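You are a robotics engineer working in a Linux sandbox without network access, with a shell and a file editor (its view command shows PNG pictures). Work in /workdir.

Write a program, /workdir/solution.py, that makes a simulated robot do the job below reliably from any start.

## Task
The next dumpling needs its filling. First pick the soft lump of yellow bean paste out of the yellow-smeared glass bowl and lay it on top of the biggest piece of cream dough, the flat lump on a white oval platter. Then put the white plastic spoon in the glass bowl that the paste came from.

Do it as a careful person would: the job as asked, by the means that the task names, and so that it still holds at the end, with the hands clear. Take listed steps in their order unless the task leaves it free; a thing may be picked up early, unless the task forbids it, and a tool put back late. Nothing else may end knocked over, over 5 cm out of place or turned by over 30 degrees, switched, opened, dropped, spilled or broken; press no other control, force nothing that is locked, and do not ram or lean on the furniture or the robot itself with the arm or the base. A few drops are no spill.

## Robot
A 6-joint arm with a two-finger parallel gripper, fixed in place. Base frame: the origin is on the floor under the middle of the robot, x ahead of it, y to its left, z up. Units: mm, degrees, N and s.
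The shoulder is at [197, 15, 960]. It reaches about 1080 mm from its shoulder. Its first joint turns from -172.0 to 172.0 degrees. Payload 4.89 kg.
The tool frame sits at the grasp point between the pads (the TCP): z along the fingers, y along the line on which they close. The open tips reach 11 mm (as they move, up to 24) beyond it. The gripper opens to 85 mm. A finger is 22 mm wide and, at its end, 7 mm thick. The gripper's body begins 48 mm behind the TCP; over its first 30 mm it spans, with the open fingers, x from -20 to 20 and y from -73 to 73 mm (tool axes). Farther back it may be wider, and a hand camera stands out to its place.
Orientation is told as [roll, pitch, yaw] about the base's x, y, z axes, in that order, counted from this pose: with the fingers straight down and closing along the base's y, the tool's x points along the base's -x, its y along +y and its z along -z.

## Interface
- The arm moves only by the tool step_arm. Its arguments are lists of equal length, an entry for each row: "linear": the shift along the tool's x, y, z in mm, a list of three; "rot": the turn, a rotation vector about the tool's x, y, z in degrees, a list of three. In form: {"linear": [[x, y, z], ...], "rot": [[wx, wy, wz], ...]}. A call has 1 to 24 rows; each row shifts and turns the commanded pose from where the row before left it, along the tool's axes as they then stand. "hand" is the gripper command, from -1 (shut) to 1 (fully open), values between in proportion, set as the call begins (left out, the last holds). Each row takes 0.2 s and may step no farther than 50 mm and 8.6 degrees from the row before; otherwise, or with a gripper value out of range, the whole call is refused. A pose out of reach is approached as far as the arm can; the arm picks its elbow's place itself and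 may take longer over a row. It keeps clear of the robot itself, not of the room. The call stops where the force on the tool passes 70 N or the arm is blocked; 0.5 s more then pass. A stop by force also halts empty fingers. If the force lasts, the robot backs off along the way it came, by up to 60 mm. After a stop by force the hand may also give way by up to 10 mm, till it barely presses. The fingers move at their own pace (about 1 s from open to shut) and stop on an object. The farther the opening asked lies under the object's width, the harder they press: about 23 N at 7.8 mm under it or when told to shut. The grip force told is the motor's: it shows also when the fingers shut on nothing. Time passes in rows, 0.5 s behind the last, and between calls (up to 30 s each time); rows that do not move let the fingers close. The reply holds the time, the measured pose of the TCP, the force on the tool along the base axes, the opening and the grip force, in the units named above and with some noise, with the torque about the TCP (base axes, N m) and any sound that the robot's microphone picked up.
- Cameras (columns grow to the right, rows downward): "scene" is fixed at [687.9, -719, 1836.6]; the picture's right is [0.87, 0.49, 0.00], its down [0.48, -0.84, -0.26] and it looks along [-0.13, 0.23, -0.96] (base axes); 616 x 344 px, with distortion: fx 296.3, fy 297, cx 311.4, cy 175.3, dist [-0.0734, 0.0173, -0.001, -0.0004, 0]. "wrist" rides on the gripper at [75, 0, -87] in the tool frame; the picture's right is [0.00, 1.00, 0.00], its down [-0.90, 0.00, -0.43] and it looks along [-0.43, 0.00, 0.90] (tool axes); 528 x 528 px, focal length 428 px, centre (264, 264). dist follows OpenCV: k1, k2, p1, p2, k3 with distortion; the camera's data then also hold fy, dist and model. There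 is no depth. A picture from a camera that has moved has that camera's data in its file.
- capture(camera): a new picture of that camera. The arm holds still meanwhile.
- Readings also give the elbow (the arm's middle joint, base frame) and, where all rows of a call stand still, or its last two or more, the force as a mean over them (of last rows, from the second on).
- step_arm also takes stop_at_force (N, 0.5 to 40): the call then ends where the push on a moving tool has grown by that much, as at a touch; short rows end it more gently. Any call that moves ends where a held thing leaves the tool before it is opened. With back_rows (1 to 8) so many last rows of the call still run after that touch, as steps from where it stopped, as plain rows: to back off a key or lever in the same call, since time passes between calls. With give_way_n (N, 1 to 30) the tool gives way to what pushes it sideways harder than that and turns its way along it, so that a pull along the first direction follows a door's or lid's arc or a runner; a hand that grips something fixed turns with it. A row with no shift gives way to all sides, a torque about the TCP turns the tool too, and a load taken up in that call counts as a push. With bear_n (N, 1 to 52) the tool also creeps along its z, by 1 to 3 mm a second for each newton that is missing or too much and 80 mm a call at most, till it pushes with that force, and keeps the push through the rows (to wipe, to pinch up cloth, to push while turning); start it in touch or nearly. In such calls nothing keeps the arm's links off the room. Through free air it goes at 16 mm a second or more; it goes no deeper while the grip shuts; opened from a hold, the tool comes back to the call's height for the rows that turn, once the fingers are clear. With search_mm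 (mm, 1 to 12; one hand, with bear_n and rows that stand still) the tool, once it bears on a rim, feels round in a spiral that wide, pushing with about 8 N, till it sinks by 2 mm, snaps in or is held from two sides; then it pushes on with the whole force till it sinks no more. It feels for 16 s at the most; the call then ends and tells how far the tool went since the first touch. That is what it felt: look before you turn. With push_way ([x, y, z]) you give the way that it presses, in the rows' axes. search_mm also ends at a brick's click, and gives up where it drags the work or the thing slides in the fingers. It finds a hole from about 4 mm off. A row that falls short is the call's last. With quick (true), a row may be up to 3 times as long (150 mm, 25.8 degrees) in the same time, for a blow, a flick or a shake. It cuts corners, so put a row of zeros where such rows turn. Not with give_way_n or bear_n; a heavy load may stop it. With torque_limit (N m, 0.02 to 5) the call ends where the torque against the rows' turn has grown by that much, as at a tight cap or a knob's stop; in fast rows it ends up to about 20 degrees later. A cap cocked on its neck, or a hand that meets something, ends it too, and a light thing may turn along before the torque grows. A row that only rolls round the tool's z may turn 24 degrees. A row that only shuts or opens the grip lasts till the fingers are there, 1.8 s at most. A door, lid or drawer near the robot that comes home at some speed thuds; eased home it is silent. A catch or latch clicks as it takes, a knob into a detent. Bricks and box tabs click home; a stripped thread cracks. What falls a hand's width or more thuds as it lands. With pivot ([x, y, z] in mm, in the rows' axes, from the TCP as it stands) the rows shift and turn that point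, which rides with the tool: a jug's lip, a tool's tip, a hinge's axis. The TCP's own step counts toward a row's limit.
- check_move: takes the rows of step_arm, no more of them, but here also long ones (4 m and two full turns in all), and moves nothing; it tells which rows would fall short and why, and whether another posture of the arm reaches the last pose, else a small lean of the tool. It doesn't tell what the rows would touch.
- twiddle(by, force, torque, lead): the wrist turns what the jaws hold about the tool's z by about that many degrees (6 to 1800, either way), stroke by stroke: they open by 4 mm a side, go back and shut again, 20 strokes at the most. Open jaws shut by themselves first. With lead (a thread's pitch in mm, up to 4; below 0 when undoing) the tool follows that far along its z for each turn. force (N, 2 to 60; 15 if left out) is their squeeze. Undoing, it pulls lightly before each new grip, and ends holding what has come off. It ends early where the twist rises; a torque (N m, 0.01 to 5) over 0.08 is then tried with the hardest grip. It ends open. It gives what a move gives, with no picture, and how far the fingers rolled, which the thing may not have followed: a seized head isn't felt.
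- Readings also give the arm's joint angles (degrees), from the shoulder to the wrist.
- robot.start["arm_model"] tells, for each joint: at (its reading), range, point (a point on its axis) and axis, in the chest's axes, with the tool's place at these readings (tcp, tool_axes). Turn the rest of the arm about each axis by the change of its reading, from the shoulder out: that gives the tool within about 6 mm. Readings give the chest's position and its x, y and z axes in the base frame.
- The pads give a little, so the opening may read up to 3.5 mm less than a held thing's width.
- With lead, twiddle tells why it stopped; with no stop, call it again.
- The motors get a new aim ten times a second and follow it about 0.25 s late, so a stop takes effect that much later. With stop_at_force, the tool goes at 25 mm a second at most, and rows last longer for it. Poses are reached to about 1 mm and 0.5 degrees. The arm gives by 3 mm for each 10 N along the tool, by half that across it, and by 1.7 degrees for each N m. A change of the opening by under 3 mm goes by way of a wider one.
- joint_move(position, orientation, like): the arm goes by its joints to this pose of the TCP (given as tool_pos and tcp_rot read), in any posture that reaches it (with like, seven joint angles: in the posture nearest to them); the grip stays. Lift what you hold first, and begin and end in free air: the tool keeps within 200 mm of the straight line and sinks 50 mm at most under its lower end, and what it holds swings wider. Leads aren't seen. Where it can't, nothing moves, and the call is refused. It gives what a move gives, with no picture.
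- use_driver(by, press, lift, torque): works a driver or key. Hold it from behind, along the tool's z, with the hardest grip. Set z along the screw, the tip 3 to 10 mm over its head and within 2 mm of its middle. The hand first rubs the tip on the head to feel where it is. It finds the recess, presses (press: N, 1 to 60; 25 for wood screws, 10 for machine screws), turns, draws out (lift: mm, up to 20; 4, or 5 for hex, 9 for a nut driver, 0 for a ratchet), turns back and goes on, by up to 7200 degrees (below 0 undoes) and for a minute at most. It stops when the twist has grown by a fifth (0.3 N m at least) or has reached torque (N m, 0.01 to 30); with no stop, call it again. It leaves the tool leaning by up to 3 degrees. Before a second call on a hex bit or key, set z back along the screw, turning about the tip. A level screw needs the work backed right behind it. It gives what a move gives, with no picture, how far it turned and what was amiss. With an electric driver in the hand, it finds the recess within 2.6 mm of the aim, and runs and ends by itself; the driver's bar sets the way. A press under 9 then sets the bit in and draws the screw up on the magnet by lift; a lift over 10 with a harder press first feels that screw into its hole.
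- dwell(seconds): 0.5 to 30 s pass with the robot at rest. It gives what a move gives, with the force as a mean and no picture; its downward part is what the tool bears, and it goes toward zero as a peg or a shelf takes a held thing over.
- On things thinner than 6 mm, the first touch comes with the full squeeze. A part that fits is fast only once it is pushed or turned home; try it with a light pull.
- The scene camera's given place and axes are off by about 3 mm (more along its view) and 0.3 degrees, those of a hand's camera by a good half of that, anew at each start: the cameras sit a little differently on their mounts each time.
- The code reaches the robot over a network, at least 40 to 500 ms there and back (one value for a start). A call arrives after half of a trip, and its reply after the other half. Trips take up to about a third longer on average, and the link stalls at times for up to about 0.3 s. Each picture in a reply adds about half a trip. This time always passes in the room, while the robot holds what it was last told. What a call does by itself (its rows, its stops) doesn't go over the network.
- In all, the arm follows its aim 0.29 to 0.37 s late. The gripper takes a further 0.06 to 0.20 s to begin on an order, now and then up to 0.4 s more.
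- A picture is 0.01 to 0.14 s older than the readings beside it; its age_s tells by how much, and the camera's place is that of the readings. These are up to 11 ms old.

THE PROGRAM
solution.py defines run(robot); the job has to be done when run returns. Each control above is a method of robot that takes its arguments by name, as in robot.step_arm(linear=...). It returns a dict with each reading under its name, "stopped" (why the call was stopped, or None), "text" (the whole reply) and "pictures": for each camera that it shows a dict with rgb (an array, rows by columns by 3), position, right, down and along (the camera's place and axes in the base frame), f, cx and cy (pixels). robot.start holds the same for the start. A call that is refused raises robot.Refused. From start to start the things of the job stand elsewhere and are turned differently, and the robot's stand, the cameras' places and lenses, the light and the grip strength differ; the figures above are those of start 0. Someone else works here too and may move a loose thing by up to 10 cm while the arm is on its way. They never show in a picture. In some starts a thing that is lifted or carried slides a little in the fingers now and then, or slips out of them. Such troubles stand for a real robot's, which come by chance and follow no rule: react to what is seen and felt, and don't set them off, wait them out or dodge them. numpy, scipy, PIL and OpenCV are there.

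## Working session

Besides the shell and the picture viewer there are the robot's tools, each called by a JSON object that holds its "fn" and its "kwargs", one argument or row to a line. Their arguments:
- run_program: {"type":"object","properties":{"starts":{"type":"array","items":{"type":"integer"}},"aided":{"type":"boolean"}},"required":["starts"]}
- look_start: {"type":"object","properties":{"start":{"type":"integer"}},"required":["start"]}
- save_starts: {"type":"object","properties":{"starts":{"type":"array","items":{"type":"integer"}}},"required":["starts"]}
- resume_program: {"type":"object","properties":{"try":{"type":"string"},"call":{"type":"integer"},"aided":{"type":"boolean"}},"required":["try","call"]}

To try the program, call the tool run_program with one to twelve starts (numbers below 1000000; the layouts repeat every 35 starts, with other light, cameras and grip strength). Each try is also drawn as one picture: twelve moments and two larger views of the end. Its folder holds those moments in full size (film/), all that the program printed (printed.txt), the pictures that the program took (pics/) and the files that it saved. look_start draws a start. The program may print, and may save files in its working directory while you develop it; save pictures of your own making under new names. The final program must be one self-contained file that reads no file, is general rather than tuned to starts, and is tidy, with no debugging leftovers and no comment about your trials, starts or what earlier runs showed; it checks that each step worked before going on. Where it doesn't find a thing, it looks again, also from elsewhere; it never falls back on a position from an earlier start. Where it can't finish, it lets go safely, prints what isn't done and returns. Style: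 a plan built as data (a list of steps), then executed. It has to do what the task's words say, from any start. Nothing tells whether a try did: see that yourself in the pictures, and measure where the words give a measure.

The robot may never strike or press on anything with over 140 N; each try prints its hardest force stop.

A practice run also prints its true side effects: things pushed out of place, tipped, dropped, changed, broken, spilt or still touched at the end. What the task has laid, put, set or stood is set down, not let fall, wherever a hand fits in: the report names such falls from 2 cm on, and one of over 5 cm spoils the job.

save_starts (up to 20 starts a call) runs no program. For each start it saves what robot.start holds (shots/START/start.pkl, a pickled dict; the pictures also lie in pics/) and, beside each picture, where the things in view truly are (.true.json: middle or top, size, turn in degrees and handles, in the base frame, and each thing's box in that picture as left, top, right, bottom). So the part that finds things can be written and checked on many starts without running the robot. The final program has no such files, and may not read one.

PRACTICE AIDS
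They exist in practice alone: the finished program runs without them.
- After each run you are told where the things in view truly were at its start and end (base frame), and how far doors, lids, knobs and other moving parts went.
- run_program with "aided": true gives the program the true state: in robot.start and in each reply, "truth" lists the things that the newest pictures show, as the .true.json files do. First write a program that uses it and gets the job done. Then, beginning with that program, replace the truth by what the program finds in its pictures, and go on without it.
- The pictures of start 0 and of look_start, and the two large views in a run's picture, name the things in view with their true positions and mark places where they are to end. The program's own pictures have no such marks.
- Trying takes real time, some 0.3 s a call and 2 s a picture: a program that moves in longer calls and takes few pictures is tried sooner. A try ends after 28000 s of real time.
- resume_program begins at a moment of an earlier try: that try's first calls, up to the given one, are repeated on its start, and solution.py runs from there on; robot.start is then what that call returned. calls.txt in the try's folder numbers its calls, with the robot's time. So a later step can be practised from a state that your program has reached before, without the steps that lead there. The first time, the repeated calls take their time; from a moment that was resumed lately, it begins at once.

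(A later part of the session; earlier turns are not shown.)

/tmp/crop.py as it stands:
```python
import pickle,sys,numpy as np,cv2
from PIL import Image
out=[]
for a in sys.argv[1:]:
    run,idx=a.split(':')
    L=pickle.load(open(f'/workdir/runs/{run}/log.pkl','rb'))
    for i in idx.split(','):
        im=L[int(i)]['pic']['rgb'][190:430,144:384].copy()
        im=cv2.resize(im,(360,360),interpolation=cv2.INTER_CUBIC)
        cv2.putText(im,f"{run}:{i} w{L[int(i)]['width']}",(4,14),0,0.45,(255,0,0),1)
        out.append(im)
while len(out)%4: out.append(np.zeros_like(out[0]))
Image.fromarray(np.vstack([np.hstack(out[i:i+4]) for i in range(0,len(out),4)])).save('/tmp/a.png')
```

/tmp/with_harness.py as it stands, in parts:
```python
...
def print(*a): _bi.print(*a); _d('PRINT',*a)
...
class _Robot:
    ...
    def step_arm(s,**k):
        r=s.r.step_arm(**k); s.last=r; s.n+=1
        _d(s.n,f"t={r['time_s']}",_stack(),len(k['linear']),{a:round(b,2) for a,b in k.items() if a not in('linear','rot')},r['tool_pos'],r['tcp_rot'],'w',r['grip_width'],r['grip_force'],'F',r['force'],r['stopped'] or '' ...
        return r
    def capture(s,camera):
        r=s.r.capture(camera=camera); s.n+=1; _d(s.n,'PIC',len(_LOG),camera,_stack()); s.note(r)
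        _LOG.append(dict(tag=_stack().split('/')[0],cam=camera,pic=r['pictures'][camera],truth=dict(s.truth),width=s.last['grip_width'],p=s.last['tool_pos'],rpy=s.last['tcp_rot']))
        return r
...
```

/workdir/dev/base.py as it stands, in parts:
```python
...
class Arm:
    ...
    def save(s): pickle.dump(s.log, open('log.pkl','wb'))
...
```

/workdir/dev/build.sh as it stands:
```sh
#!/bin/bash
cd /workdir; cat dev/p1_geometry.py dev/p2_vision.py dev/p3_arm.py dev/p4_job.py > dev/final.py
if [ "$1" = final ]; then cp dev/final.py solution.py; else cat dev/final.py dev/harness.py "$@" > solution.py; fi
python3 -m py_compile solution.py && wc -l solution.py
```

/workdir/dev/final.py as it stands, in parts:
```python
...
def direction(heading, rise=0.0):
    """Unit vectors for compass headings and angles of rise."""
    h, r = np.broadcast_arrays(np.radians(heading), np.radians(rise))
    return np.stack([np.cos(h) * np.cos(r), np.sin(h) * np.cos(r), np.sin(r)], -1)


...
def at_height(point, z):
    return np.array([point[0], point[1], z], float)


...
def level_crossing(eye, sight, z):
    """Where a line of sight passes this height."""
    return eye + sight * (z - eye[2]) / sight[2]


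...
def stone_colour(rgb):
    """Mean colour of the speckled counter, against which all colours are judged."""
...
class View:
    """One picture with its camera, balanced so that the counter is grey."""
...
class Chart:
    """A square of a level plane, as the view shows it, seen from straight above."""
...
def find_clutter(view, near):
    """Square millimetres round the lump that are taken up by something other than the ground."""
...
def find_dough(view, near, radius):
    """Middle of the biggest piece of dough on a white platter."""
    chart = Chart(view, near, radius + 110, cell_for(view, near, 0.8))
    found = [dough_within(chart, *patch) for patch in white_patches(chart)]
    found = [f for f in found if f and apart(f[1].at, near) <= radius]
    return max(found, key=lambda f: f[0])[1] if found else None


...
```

View /tmp/a.png

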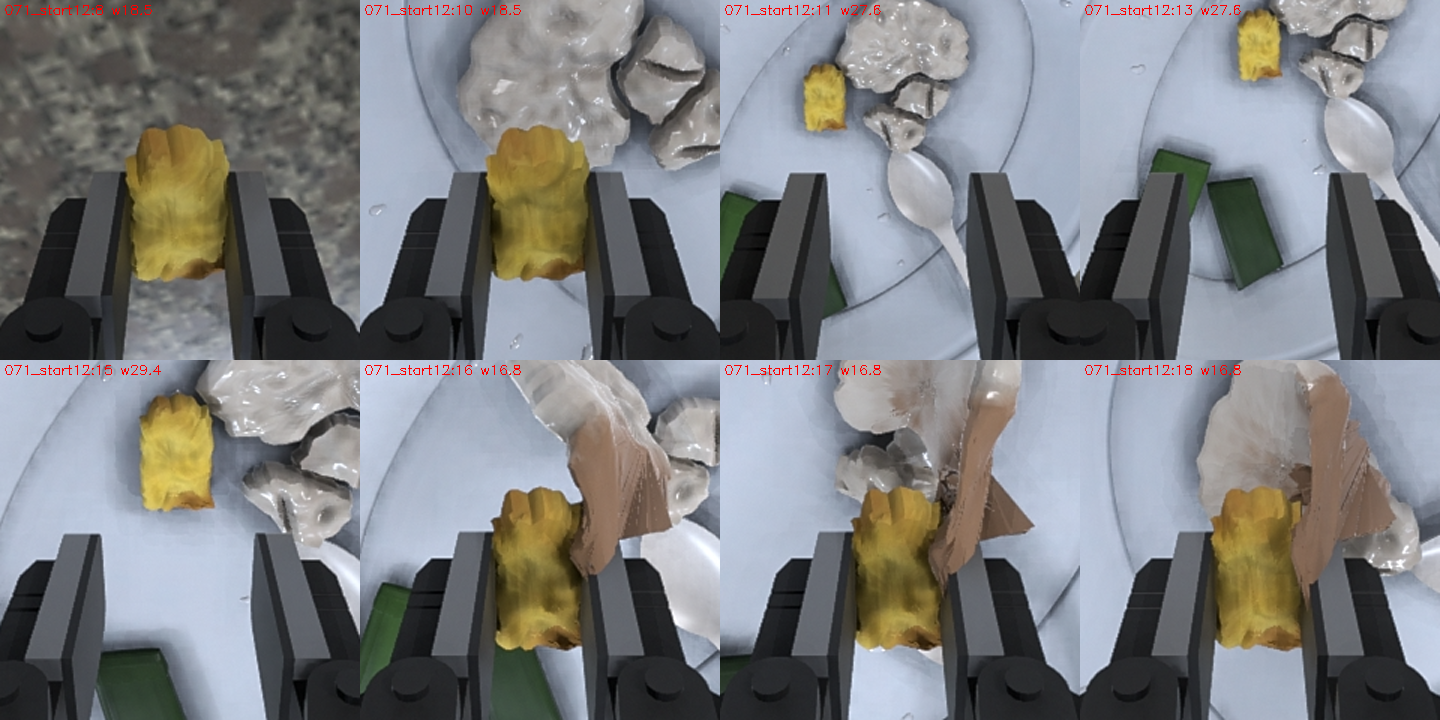

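```bash
cd /workdir; sed -n 40,52p runs/071_start12/calls.txt | cut -c1-200; cat > solution.py <<'EOF'
import numpy as np, pickle
def run(robot):
    L=[]
    def pic(tag):
        r=robot.capture(camera='wrist'); L.append(dict(pic=r['pictures']['wrist'],width=r.get('grip_width')))
        t=[x['centre'] for x in r.get('truth',[]) if x['name']=='bean paste lump']
        print(tag,r.get('time_s'),r.get('tool_pos'),r.get('grip_width'),t)
    pic('open')
    for k in range(7):
        robot.step_arm(linear=[[0,0,-7.5 if k>1 else -4]]*2,rot=[[0,0,0]]*2); pic(k)
    pickle.dump(L,open('log.pkl','wb'))
EOF
```

```text
40 87.4 s step_arm
41 87.7 s capture
42 91.6 s step_arm
43 91.8 s capture
44 94.4 s step_arm
45 97.0 s step_arm
46 98.3 s step_arm
47 101.0 s step_arm
48 104.6 s step_arm
49 104.9 s capture
50 106.8 s step_arm
51 107.0 s capture
52 108.8 s step_arm
```

{"fn": "resume_program", "kwargs": {
  "try": "071_start12",
  "call": 46,
  "aided": true
}}

```text
start 12: the program ran to its end; ended at 109 s after 15 calls; force stops 0; side effects: none; picture: runs/072_start12/film.png
truly, at the start (base frame, mm): bean paste lump middle [706.0, -595.0, 805.0]; dough lump middle [712.0, -313.0, 810.0]; plastic spoon middle [824.0, -334.0, 823.0], turned -174.0 degrees; glass paste bowl middle [619.0, -658.0, 832.0], turned -3.0 degrees; leaf shred middle [547.0, -494.0, 801.0]; leaf shred middle [553.0, -503.0, 801.0]
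truly, at the end (base frame, mm): bean paste lump middle [709.0, -314.0, 821.0]; dough lump middle [712.0, -313.0, 810.0]; plastic spoon middle [824.0, -334.0, 823.0], turned -174.0 degrees; glass paste bowl middle [619.0, -658.0, 832.0], turned -3.0 degrees; dough piece middle [741.0, -316.0, 811.0]; dough piece middle [749.0, -334.0, 811.0]; oval platter middle [758.0, -358.0, 818.0], turned -151.0 degrees; untied leaf parcel middle [806.0, -416.0, 810.0]; untied leaf parcel middle [775.0, -445.0, 811.0]; rice bowl middle [1013.0, -487.0, 826.0], turned -135.0 degrees; tied leaf parcel middle [1054.0, -221.0, 810.0]; tied leaf parcel middle [1064.0, -253.0, 813.0]; leaf tie middle [1083.0, -296.0, 817.0]; glass oil bowl middle [956.0, -615.0, 832.0], turned -135.0 degrees; tied leaf parcel middle [1091.0, -224.0, 810.0]; leaf shred middle [1013.0, -581.0, 801.0]
truly, parts that move: top island drawer unit drawer slides from 0 (shut) to 475 (open) mm: 0 at the start, 0 to 0 on the way, 0 at the end; second island drawer unit drawer slides from 0 (shut) to 475 (open) mm: 0 at the start, 0 to 0 on the way, 0 at the end
open None None None [[709.0, -314.0, 821.0]]
0 None None None [[709.0, -314.0, 821.0]]
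1 None None None [[709.0, -314.0, 821.0]]
2 None None None [[709.0, -314.0, 821.0]]
3 None None None [[709.0, -314.0, 821.0]]
4 None None None [[709.0, -314.0, 821.0]]
5 None None None [[709.0, -314.0, 821.0]]
6 None None None [[709.0, -314.0, 821.0]]
```

```bash
cd /workdir; cat > solution.py <<'EOF'
import numpy as np, pickle
def run(robot):
    L=[]
    def pic(tag):
        r=robot.capture(camera='wrist'); L.append(dict(pic=r['pictures']['wrist'],width=r.get('grip_width')))
        t=[x['centre'] for x in r.get('truth',[]) if x['name']=='bean paste lump']
        print(tag,t)
    pic('first')
    for k in range(3):
        robot.step_arm(linear=[[0,0,0]],rot=[[0,0,0]]); pic(k)
    pickle.dump(L,open('log.pkl','wb'))
EOF
```

```text
(no output)
```

{"fn": "resume_program", "kwargs": {
  "try": "071_start12",
  "call": 47,
  "aided": true
}}

```text
start 12: the program ran to its end; ended at 104 s after 7 calls; force stops 0; side effects: none; picture: runs/073_start12/film.png
truly, at the start (base frame, mm): bean paste lump middle [706.0, -595.0, 805.0]; dough lump middle [712.0, -313.0, 810.0]; plastic spoon middle [824.0, -334.0, 823.0], turned -174.0 degrees; glass paste bowl middle [619.0, -658.0, 832.0], turned -3.0 degrees; leaf shred middle [547.0, -494.0, 801.0]; leaf shred middle [553.0, -503.0, 801.0]
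truly, at the end (base frame, mm): bean paste lump middle [709.0, -314.0, 821.0]; dough lump middle [712.0, -313.0, 810.0]; plastic spoon middle [824.0, -334.0, 823.0], turned -174.0 degrees; glass paste bowl middle [619.0, -658.0, 832.0], turned -3.0 degrees; dough piece middle [741.0, -316.0, 811.0]; dough piece middle [749.0, -334.0, 811.0]; oval platter middle [758.0, -358.0, 818.0], turned -151.0 degrees; untied leaf parcel middle [806.0, -416.0, 810.0]; untied leaf parcel middle [775.0, -445.0, 811.0]; rice bowl middle [1013.0, -487.0, 826.0], turned -135.0 degrees; tied leaf parcel middle [1054.0, -221.0, 810.0]; tied leaf parcel middle [1064.0, -253.0, 813.0]; leaf tie middle [1083.0, -296.0, 817.0]; tied leaf parcel middle [1091.0, -224.0, 810.0]; glass oil bowl middle [956.0, -615.0, 832.0], turned -135.0 degrees; leaf shred middle [1013.0, -581.0, 801.0]
first [[709.0, -314.0, 821.0]]
0 [[709.0, -314.0, 821.0]]
1 [[709.0, -314.0, 821.0]]
2 [[709.0, -314.0, 821.0]]
```

{"fn": "resume_program", "kwargs": {
  "try": "071_start12",
  "call": 49,
  "aided": true
}}

```text
start 12: the program ran to its end; ended at 108 s after 7 calls; force stops 0; side effects: none; picture: runs/074_start12/film.png
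truly, at the start (base frame, mm): bean paste lump middle [706.0, -595.0, 805.0]; dough lump middle [712.0, -313.0, 810.0]; plastic spoon middle [824.0, -334.0, 823.0], turned -174.0 degrees; glass paste bowl middle [619.0, -658.0, 832.0], turned -3.0 degrees; leaf shred middle [547.0, -494.0, 801.0]; leaf shred middle [553.0, -503.0, 801.0]
truly, at the end (base frame, mm): bean paste lump middle [709.0, -314.0, 821.0]; dough lump middle [712.0, -313.0, 810.0]; plastic spoon middle [824.0, -334.0, 823.0], turned -174.0 degrees; glass paste bowl middle [619.0, -658.0, 832.0], turned -3.0 degrees; dough piece middle [741.0, -316.0, 811.0]; dough piece middle [749.0, -334.0, 811.0]; oval platter middle [758.0, -358.0, 818.0], turned -151.0 degrees; untied leaf parcel middle [806.0, -416.0, 810.0]; untied leaf parcel middle [775.0, -445.0, 811.0]; rice bowl middle [1013.0, -487.0, 826.0], turned -135.0 degrees; tied leaf parcel middle [1054.0, -221.0, 810.0]; tied leaf parcel middle [1064.0, -253.0, 813.0]; leaf tie middle [1083.0, -296.0, 817.0]; glass oil bowl middle [956.0, -615.0, 832.0], turned -135.0 degrees
first [[709.0, -314.0, 821.0]]
0 [[709.0, -314.0, 821.0]]
1 [[709.0, -314.0, 821.0]]
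2 [[709.0, -314.0, 821.0]]
```

```bash
cd /workdir; ls runs/071_start12 runs/071_start12/film; cat runs/071_start12/printed.txt | head -30; sed -n 1,12p runs/071_start12/calls.txt
```

```text
runs/071_start12:
calls.txt
debug.txt
film
film.png
log.pkl
pics
printed.txt
solution.py

runs/071_start12/film:
00_0s.png
01_81s.png
02_178s.png
03_278s.png
04_335s.png
05_372s.png
06_407s.png
07_441s.png
08_468s.png
09_492s.png
10_507s.png
11_520s.png
check paste: the paste does not lie on the dough
check paste: the paste does not lie on the dough
lay paste: the paste hung loosely from the fingertips
grip paste: the bean paste is not to be seen
grip paste: the bean paste is not to be seen
grip paste: the bean paste is not to be seen
grip paste: the bean paste is not to be seen
grip paste: the bean paste is not to be seen
grip paste: the bean paste is not to be seen
grip paste: the bean paste is not to be seen
grip paste: the bean paste is not to be seen
Not done: pinch the bean paste; lay it on the biggest piece of dough; see that it lies there
1 4.4 s step_arm
2 4.7 s capture
3 6.6 s step_arm
4 6.9 s capture
5 14.8 s step_arm
6 15.1 s capture
7 17.2 s step_arm
8 17.4 s capture
9 20.2 s step_arm
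10 24.1 s step_arm
11 27.5 s step_arm
12 27.8 s capture
```

```bash
cd /workdir; grep -l "STUCK\|o3[0-9] w" runs/*/printed.txt | while read f; do echo "$f: $(cat $f | tr '\n' ' ' | cut -c1-700)"; done | tail -30
```

```text
runs/061_start118/printed.txt: 1.2/19.0:o33 w18.5 d1 | 2.5/19.0:o33 w19.0 d1 | 0.5/19.0:o32 w18.8 d1 | 1.2/19.0:o33 w19.1 d1 | 2.5/19.0:o32 w19.5 d1 | 0.5/19.0:o33 w19.3 d1 | 1.2/19.0:o34 w19.2 d1 | 2.5/19.0:o33 w19.7 d1 | 0.5/19.0:o33 w19.3 LOST d1 | 1.2/19.0:o31 w18.9 LOST d3 | 2.5/19.0:o35 w18.8 LOST d1 | 0.5/19.0:o34 w19.0 d2 
runs/061_start121/printed.txt: 2.5/19.0:o32 w18.9 d1 | 0.5/19.0:o32 w18.7 d23 STUCK | 1.2/19.0:o35 w18.7 d1 | 2.5/19.0:o35 w18.7 d0 | 0.5/19.0:o35 w19.3 d1 | 1.2/19.0:o35 w19.2 d1 | 2.5/19.0:o35 w19.3 d22 STUCK | 0.5/19.0:o34 w19.3 d1 | 1.2/19.0:o34 w19.1 d1 | 2.5/19.0:o34 w19.2 d1 | 0.5/19.0:o34 w18.9 d39 STUCK | 1.2/19.0:o33 w19.2 d0 
runs/061_start122/printed.txt: 1.2/19.0:o33 w18.7 d1 | 2.5/19.0:o32 w19.1 d1 | 0.5/19.0:o32 w19.3 d1 | 1.2/19.0:o32 w19.4 d0 | 2.5/19.0:o32 w19.3 d0 | 0.5/19.0:o32 w19.2 d1 | 1.2/19.0:o33 w19.2 d1 | 2.5/19.0:o33 w19.2 d0 | 0.5/19.0:o33 w19.9 d2 | 1.2/19.0:o33 w19.7 d1 | 2.5/19.0:o33 w19.6 d0 | 0.5/19.0:o33 w19.9 d1 
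runs/061_start126/printed.txt: 0.5/19.0:o32 w19.5 d0 | 1.2/19.0:o32 w19.2 d1 | 2.5/19.0:o32 w19.2 d0 | 0.5/19.0:o32 w19.4 d25 STUCK | 1.2/19.0:o33 w19.2 d1 | 2.5/19.0:o32 w19.7 d1 | 0.5/19.0:o32 w19.9 d1 | 1.2/19.0:o33 w19.7 d2 | 2.5/19.0:o32 w16.6 d1 | 0.5/19.0:o31 w18.5 d1 | 1.2/19.0:o31 w18.7 LOST d1 | 2.5/19.0:o32 w18.8 LOST d0 
```

```bash
cd /workdir; for r in $(ls runs | cut -c1-3 | sort -u | tail -22); do echo "$r: $(ls -d runs/${r}_* | sed 's/.*start//' | tr '\n' ' ') | $(tail -3 $(ls -d runs/${r}_* | head -1)/solution.py | tr '\n' ' ' | cut -c1-110)"; done
```

```text
053: 5  |     def so(w): cap('open',robot.step_arm(linear=[[0,0,0]],rot=[[0,0,0]],hand=w/42.5-1))     def mv(v,n): cap('
054: 5  |     def so(w): cap('open',robot.step_arm(linear=[[0,0,0]],rot=[[0,0,0]],hand=w/42.5-1))     def mv(v,n): cap('
055: 115 116 117 118 119 120 121 122 123 124 125 126  |     except Setback as setback:         print(f"leaving: {setback}")     print("Not done: " + "; ".join(step.go
056: 121  |     def so(w): cap('open',robot.step_arm(linear=[[0,0,0]],rot=[[0,0,0]],hand=w/42.5-1))     def mv(v,n): cap('
057: 124  |     def so(w): cap('open',robot.step_arm(linear=[[0,0,0]],rot=[[0,0,0]],hand=w/42.5-1))     def mv(v,n): cap('
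058: 121  |     from scipy.spatial.transform import Rotation as R     A=R.from_euler('xyz',robot.start['tcp_rot'],degrees=
059: 124  |     from scipy.spatial.transform import Rotation as R     A=R.from_euler('xyz',robot.start['tcp_rot'],degrees=
060: 121  |         if c: cap('mv',r)     W3=lambda x,y,z:(np.array([x,y,z],float)@A).tolist()     mv(W3(0,0,-1),3,0); so(
061: 118 121 122 126  |         d=apart(a,b); out.append('%s/%s:o%.0f w%.1f%s d%.0f%s'%(TIP_GAP,cl,job.taken.opening,w,' LOST' if a[2]
062: 120  |     if 'lies_at' in _tb.extract_stack()[-2].name: _d('       resting',r)     return r del PLAN[3:]; PLAN[2]=PL
063: 10 12 15 19 20 5  |     if 'lies_at' in _tb.extract_stack()[-2].name: _d('       resting',r)     return r del PLAN[4:] 
064: 1 14 20 24 25 45 47 55 7 8  |     if 'lies_at' in _tb.extract_stack()[-2].name: _d('       resting',r)     return r del PLAN[4:] 
065: 116 121 124 125 47 8  |     r=_lc(e,s,z)     if 'lies_at' in _tb.extract_stack()[-2].name: _d('       resting',r)     return r 
066: 127 128 129 130 131 132 133 134 135 136 137 138  |     except Setback as setback:         print(f"leaving: {setback}")     print("Not done: " + "; ".join(step.go
067: 139 140 141 142 143 144 145 146 147 148 149 150  |     except Setback as setback:         print(f"leaving: {setback}")     print("Not done: " + "; ".join(step.go
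068: 140 148  |     if 'lies_at' in _tb.extract_stack()[-2].name: _d('       resting',r)     return r del PLAN[4:] 
069: 12 148 19 43  |     if 'lies_at' in _tb.extract_stack()[-2].name: _d('       resting',r)     return r del PLAN[4:] 
070: 12 148 19 82  |     if 'lies_at' in _tb.extract_stack()[-2].name: _d('       resting',r)     return r del PLAN[4:] 
071: 12 124 148 19 20 47 5 82  |     if 'lies_at' in _tb.extract_stack()[-2].name: _d('       resting',r)     return r del PLAN[4:] 
072: 12  |     for k in range(7):         robot.step_arm(linear=[[0,0,-7.5 if k>1 else -4]]*2,rot=[[0,0,0]]*2); pic(k)   
073: 12  |     for k in range(3):         robot.step_arm(linear=[[0,0,0]],rot=[[0,0,0]]); pic(k)     pickle.dump(L,open('
074: 12  |     for k in range(3):         robot.step_arm(linear=[[0,0,0]],rot=[[0,0,0]]); pic(k)     pickle.dump(L,open('
```

```bash
cd /workdir; for r in 056_start121 058_start121 060_start121; do echo == $r; tail -12 runs/$r/solution.py | cut -c1-400; cat runs/$r/printed.txt | cut -c1-200; ls runs/$r; done
```

```text
== 056_start121
import pickle,numpy as np
def run(robot):
    L=[]
    def cap(tag,r0):
        r=robot.capture(camera='wrist')
        t=[t['centre'] for t in r['truth'] if t['name']=='bean paste lump']
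        print(tag,r0['tool_pos'],r0['grip_width'],r0['force'],t)
        L.append(dict(tag=tag,width=r0['grip_width'],pic=r['pictures']['wrist'])); pickle.dump(L,open('log.pkl','wb'))
    def so(w): cap('open',robot.step_arm(linear=[[0,0,0]],rot=[[0,0,0]],hand=w/42.5-1))
    def mv(v,n): cap('mv',robot.step_arm(linear=[v]*n,rot=[[0,0,0]]*n))
    cap('low',robot.start); so(robot.start['grip_width']+9); mv([0,0,-2],4); mv([0,0,-15],2)
low [743.2, -275.5, 842.5] 18.9 [0.3, 0.7, 0.3] [[742.0, -277.0, 823.0]]
open [743.2, -275.5, 842.5] 27.3 [0.5, 0.5, -0.3] [[745.0, -279.0, 821.0]]
mv [743.1, -275.4, 850.7] 27.3 [-0.3, 0.2, -0.5] [[745.0, -280.0, 824.0]]
mv [742.8, -276.5, 880.8] 27.3 [0.0, -0.5, -0.4] [[739.0, -318.0, 812.0]]
calls.txt
film
film.png
log.pkl
pics
printed.txt
solution.py
== 058_start121
def run(robot):
    L=[]
    def cap(tag,r0):
        r=robot.capture(camera='wrist')
        t=[t['centre'] for t in r['truth'] if t['name']=='bean paste lump']
        print(tag,r0['tool_pos'],r0['grip_width'],r0['force'],t)
        L.append(dict(tag=tag,width=r0['grip_width'],pic=r['pictures']['wrist'])); pickle.dump(L,open('log.pkl','wb'))
    def so(w): cap('open',robot.step_arm(linear=[[0,0,0]],rot=[[0,0,0]],hand=w/42.5-1))
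    def mv(v,n): cap('mv',robot.step_arm(linear=[v]*n,rot=[[0,0,0]]*n))
    from scipy.spatial.transform import Rotation as R
    A=R.from_euler('xyz',robot.start['tcp_rot'],degrees=True).as_matrix()@np.diag([-1,1,-1])
    mv((np.array([0,0,-1.0])@A).tolist(),3); so(robot.start['grip_width']+9); mv([0,0,-2],4); mv([0,0,-15],2)
mv [743.1, -275.5, 839.9] 18.9 [0.0, 0.4, 1.7] [[743.0, -277.0, 821.0]]
open [743.1, -275.5, 839.9] 27.5 [0.0, 0.7, 0.3] [[744.0, -280.0, 821.0]]
mv [743.3, -275.4, 847.6] 27.5 [0.3, -0.3, -0.2] [[744.0, -280.0, 823.0]]
mv [743.4, -275.5, 877.5] 27.5 [0.6, 0.7, -0.6] [[741.0, -316.0, 813.0]]
calls.txt
film
film.png
log.pkl
pics
printed.txt
solution.py
== 060_start121
        r=robot.capture(camera='wrist')
        t=[t['centre'] for t in r['truth'] if t['name']=='bean paste lump'][0]
        print(tag,r0['grip_width'],r0['force'][2],t,np.round((np.array(t)-r0['tool_pos'])@ax(r0),1))
        L.append(dict(tag=tag,width=r0['grip_width'],pic=r['pictures']['wrist'])); pickle.dump(L,open('log.pkl','wb'))
    def so(w,c=1):
        r=robot.step_arm(linear=[[0,0,0]],rot=[[0,0,0]],hand=w/42.5-1)
        if c: cap('open',r)
    def mv(v,n,c=1,rot=[0,0,0],**k):
        r=robot.step_arm(linear=[list(v)]*n,rot=[rot]*n,**k)
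        if c: cap('mv',r)
    W3=lambda x,y,z:(np.array([x,y,z],float)@A).tolist()
    mv(W3(0,0,-1),3,0); so(W+9); so(W+1,0); so(W+9); so(W-1.5,0); so(W+9); mv([3,0,0],2); mv([-3,0,0],2); mv([0,0,0],3,rot=[0,0,7]); mv([0,0,0],3,rot=[0,0,-7]); mv([0,0,-15],2)
open 27.4 -1.0 [744.0, -280.0, 821.0] [-4.   2.3 19.3]
open 27.3 0.6 [744.0, -280.0, 821.0] [-4.   2.2 19.3]
open 28.3 -0.4 [744.0, -281.0, 821.0] [-5.   2.5 19.3]
mv 28.3 0.7 [744.0, -279.0, 821.0] [-8.8  2.4 19. ]
mv 28.3 -0.4 [745.0, -281.0, 821.0] [-4.4  3.5 19.2]
mv 28.3 -0.5 [744.0, -281.0, 821.0] [-3.5  4.3 18.7]
mv 28.3 -0.3 [745.0, -281.0, 821.0] [-4.5  3.7 18.8]
mv 28.3 -0.1 [755.0, -312.0, 813.0] [-30.7  22.7  56.6]
calls.txt
film
film.png
log.pkl
pics
printed.txt
solution.py
```

```bash
cd /workdir; python3 /tmp/crop.py 056_start121:0,1,2,3 060_start121:0,3,6,7; head -3 runs/056_start121/calls.txt; grep -n "" runs/056_start121/calls.txt | tail -14
```

```text
1 5.2 s step_arm
2 5.2 s capture
3 7.1 s step_arm
18:18 35.8 s capture
19:19 39.5 s step_arm
20:20 39.5 s capture
21:21 43.4 s step_arm
22:22 43.5 s capture
23:23 45.9 s step_arm
24:24 48.4 s step_arm
25:25 48.4 s capture
26:26 49.8 s step_arm
27:27 49.8 s capture
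28:28 51.4 s step_arm
29:29 51.5 s capture
30:30 52.6 s step_arm
31:31 52.7 s capture
```

View /tmp/a.png

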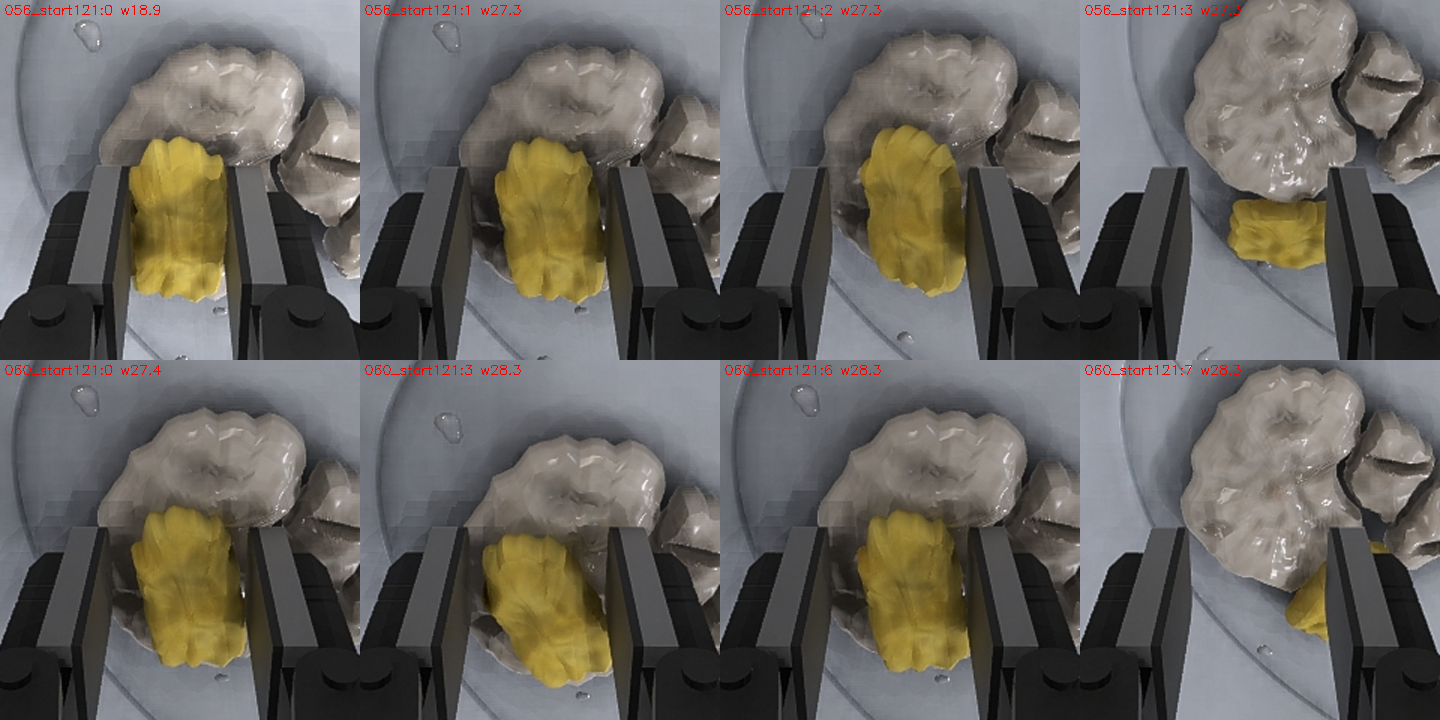

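```bash
cd /workdir; cat > /tmp/head.py <<'EOF'
import pickle,numpy as np
from scipy.spatial.transform import Rotation as R
def run(robot):
    L=[]; W=robot.start['grip_width']
    A=R.from_euler('xyz',robot.start['tcp_rot'],degrees=True).as_matrix()@np.diag([-1,1,-1])
    z0=robot.start['tool_pos'][2]
    def cap(tag,r0):
        r=robot.capture(camera='wrist')
        t=[t['centre'] for t in r['truth'] if t['name']=='bean paste lump'][0]
        print(tag,round(r0['tool_pos'][2]-z0,1),r0['grip_width'],t,np.round((np.array(t)-r0['tool_pos'])@A,1))
        L.append(dict(tag=tag,width=r0['grip_width'],pic=r['pictures']['wrist'])); pickle.dump(L,open('log.pkl','wb'))
    def so(w,c=1):
        r=robot.step_arm(linear=[[0,0,0]],rot=[[0,0,0]],hand=w/42.5-1)
        if c: cap('open',r)
    def mv(v,n,c=1,rot=[0,0,0],**k):
        r=robot.step_arm(linear=[list(v)]*n,rot=[rot]*n,**k)
        if c: cap('mv',r)
    W3=lambda x,y,z:(np.array([x,y,z],float)@A).tolist()
EOF
cp /tmp/head.py solution.py; cat >> solution.py <<'EOF'
    so(W+9)
    for k in range(7): mv(W3(0,0,1),5)
EOF
```

```text
(no output)
```

{"fn": "resume_program", "kwargs": {
  "try": "055_start121",
  "call": 24,
  "aided": true
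}}

```text
start 121: the program ran to its end; ended at 63 s after 16 calls; force stops 0; side effects: none; picture: runs/075_start121/film.png
truly, at the start (base frame, mm): bean paste lump middle [741.0, -560.0, 805.0]; dough lump middle [748.0, -277.0, 810.0]; plastic spoon middle [859.0, -298.0, 823.0], turned -174.0 degrees; glass paste bowl middle [704.0, -759.0, 832.0], turned -56.0 degrees; dinner plate middle [368.0, -820.0, 812.0], turned -135.0 degrees
truly, at the end (base frame, mm): bean paste lump middle [760.0, -286.0, 820.0]; dough lump middle [748.0, -277.0, 810.0]; plastic spoon middle [859.0, -298.0, 823.0], turned -174.0 degrees; glass paste bowl middle [704.0, -759.0, 832.0], turned -56.0 degrees; dough piece middle [776.0, -280.0, 811.0]; dough piece middle [784.0, -298.0, 811.0]; oval platter middle [793.0, -323.0, 818.0], turned -151.0 degrees; untied leaf parcel middle [842.0, -380.0, 810.0]; untied leaf parcel middle [810.0, -410.0, 811.0]; rice bowl middle [1049.0, -452.0, 826.0], turned -135.0 degrees; tied leaf parcel middle [1089.0, -186.0, 810.0]; tied leaf parcel middle [1099.0, -218.0, 813.0]; leaf tie middle [1119.0, -260.0, 817.0]; glass oil bowl middle [992.0, -579.0, 832.0], turned -135.0 degrees; tied leaf parcel middle [1127.0, -189.0, 810.0]; leaf shred middle [1049.0, -546.0, 801.0]
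open 0.0 27.6 [745.0, -279.0, 821.0] [-2.8  2.7 21.5]
mv 5.1 27.6 [744.0, -280.0, 823.0] [-3.2  2.4 24.6]
mv 9.7 27.6 [745.0, -281.0, 824.0] [-4.4  3.5 28.2]
mv 15.3 27.6 [747.0, -282.0, 827.0] [-4.9  5.5 30.8]
mv 20.0 27.6 [760.0, -286.0, 820.0] [-4.6 19.7 42.6]
mv 25.4 27.6 [760.0, -286.0, 820.0] [-4.7 19.5 48. ]
mv 30.6 27.6 [760.0, -286.0, 820.0] [-4.7 19.6 53.2]
mv 35.4 27.6 [760.0, -286.0, 820.0] [-4.8 19.5 58. ]
```

```bash
cd /workdir; cat /tmp/cropf.py; cat /tmp/t54.py | head -40; ls runs/066_start127/pics | head -40; cat runs/066_start127/pics/$(ls runs/066_start127/pics | grep json | sed -n 3p)
```

```text
import sys,glob,numpy as np,cv2
from PIL import Image
# cropf.py mode run:i,j,k (index among wrist pictures) ; mode c=crop, f=full
mode=sys.argv[1]; out=[]
for a in sys.argv[2:]:
    run,idx=a.split(':')
    F=sorted(glob.glob(f'/workdir/runs/{run}/pics/*wrist.png'))
    for i in idx.split(','):
        if int(i)>=len(F): continue
        im=np.array(Image.open(F[int(i)]).convert('RGB'))
        if mode=='c': im=im[170:430,134:394].copy()
        im=cv2.resize(im,(300,300),interpolation=cv2.INTER_AREA if mode!='c' else cv2.INTER_CUBIC)
        cv2.putText(im,f"{run[4:]}:{i} {F[int(i)].split('/')[-1][:3]}",(4,14),0,0.45,(255,0,0),1)
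        out.append(im)
while len(out)%4: out.append(np.zeros_like(out[0]))
Image.fromarray(np.vstack([np.hstack(out[i:i+4]) for i in range(0,len(out),4)])).save('/tmp/a.png')
import pickle,glob,re,time
exec(open('/workdir/dev/final.py').read())
np.set_printoptions(legacy='1.25',precision=0,suppress=True,linewidth=200)
class R: pass
for r in ['070_start12','070_start82','064_start47','070_start148','069_start43','070_start19','063_start5','064_start25','064_start20','065_start125','064_start24','064_start7','064_start14','063_start15','064_start45','064_start1']:
    n=int(r.split('start')[1]); L=pickle.load(open(f'/workdir/runs/{r}/log.pkl','rb')); t=open(f'/workdir/runs/{r}/debug.txt').read()
    rb=R(); rb.start=pickle.load(open(f'/workdir/shots/{n%35}/start.pkl','rb')); job=Job(rb)
    T=L[2]['truth']; at=np.array(T['bean paste lump']['centre'])
    sc=job.view_of('scene',rb.start['pictures']['scene'])
    job.places[BOWL]=at_height(T['glass paste bowl']['centre'],864); job.places[DOUGH]=np.array(T['dough lump']['centre'])
    job.other_dishes=find_platter_rim(sc,at_height(job.places[DOUGH],836))
    job.arm.reading=dict(tool_pos=L[3]['p'],tcp_rot=L[3]['rpy'],grip_width=85); job.arm.take_bearings()
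    v=View(L[2]['pic'],stone_colour(L[0]['pic']['rgb'])); f=find_lump(v,at,10)
    o=job.choose(job.pinches(f,v,True)); ax=long_axis(f.outline)
    print('%-13s'%r,'cost %.0f heading %.0f (axis %d) tilt %d open %.1f closed %.1f'%(o.cost,o.pose.heading%360,ax,o.pose.tilt,o.opening,o.closed),'pull',o.pull,'rel %.0f'%wrap(heading_of(o.pull)-o.pose.heading-180), len(job.other_dishes))
000_scene.json
000_scene.png
000_wrist.json
000_wrist.png
002_wrist.json
002_wrist.png
005_wrist.json
005_wrist.png
008_wrist.json
008_wrist.png
010_wrist.json
010_wrist.png
015_wrist.json
015_wrist.png
023_wrist.json
023_wrist.png
026_wrist.json
026_wrist.png
028_wrist.json
028_wrist.png
036_wrist.json
036_wrist.png
039_wrist.json
039_wrist.png
041_wrist.json
041_wrist.png
042_scene.json
042_scene.png
047_wrist.json
047_wrist.png
058_wrist.json
058_wrist.png
067_wrist.json
067_wrist.png
070_wrist.json
070_wrist.png
{"position": [644.4, -467.6, 1119.1], "right": [0.5839, 0.8117, -0.0047], "down": [0.761, -0.5453, 0.3515], "along": [0.2829, -0.2088, -0.9362], "f": 427.7, "cx": 264.0, "cy": 264.0, "age_s": 0.037}
```

```bash
cd /workdir; dev/build.sh final >/dev/null; cat > /tmp/t60.py <<'EOF'
import glob,json,re
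from PIL import Image
exec(open('/workdir/dev/final.py').read())
def load(f):
    p=json.load(open(f[:-3]+'json')); p['rgb']=np.array(Image.open(f).convert('RGB')); return p
out=[]; rs=np.random.default_rng(1)
for r in sorted(glob.glob('runs/06[67]_start*')):
    F=sorted(glob.glob(r+'/pics/*wrist.png')); stone=stone_colour(load(F[1])['rgb'])
    v=View(load(F[-1]),stone)
    near=level_crossing(v.eye,v.axes[:,2],812.)
    d=find_dough(v,near,200)
    if d is None: print(r,'none'); continue
    at=at_height(d.at+40*direction(rs.uniform(0,360)),811)
    pts=find_clutter(v,at); ch=Chart(v,at,50,1.0)
    im=np.clip(ch.rgb*200/np.percentile(ch.rgb,95),0,255).astype(np.uint8)
    c=np.round((pts-ch.corner)[:,:2]).astype(int); m=np.zeros(im.shape[:2],np.uint8); m[c[:,1],c[:,0]]=1
    im=cv2.resize(im,(202,202)); m=cv2.resize(m,(202,202),interpolation=0)
    cv2.drawContours(im,cv2.findContours(m,cv2.RETR_LIST,1)[0],-1,(255,0,0),1); out.append(im)
while len(out)%6: out.append(np.zeros_like(out[0]))
Image.fromarray(np.vstack([np.hstack(out[i:i+6]) for i in range(0,len(out),6)])).save('/tmp/a.png')
EOF
python3 /tmp/t60.py
```

```text
(no output)
```

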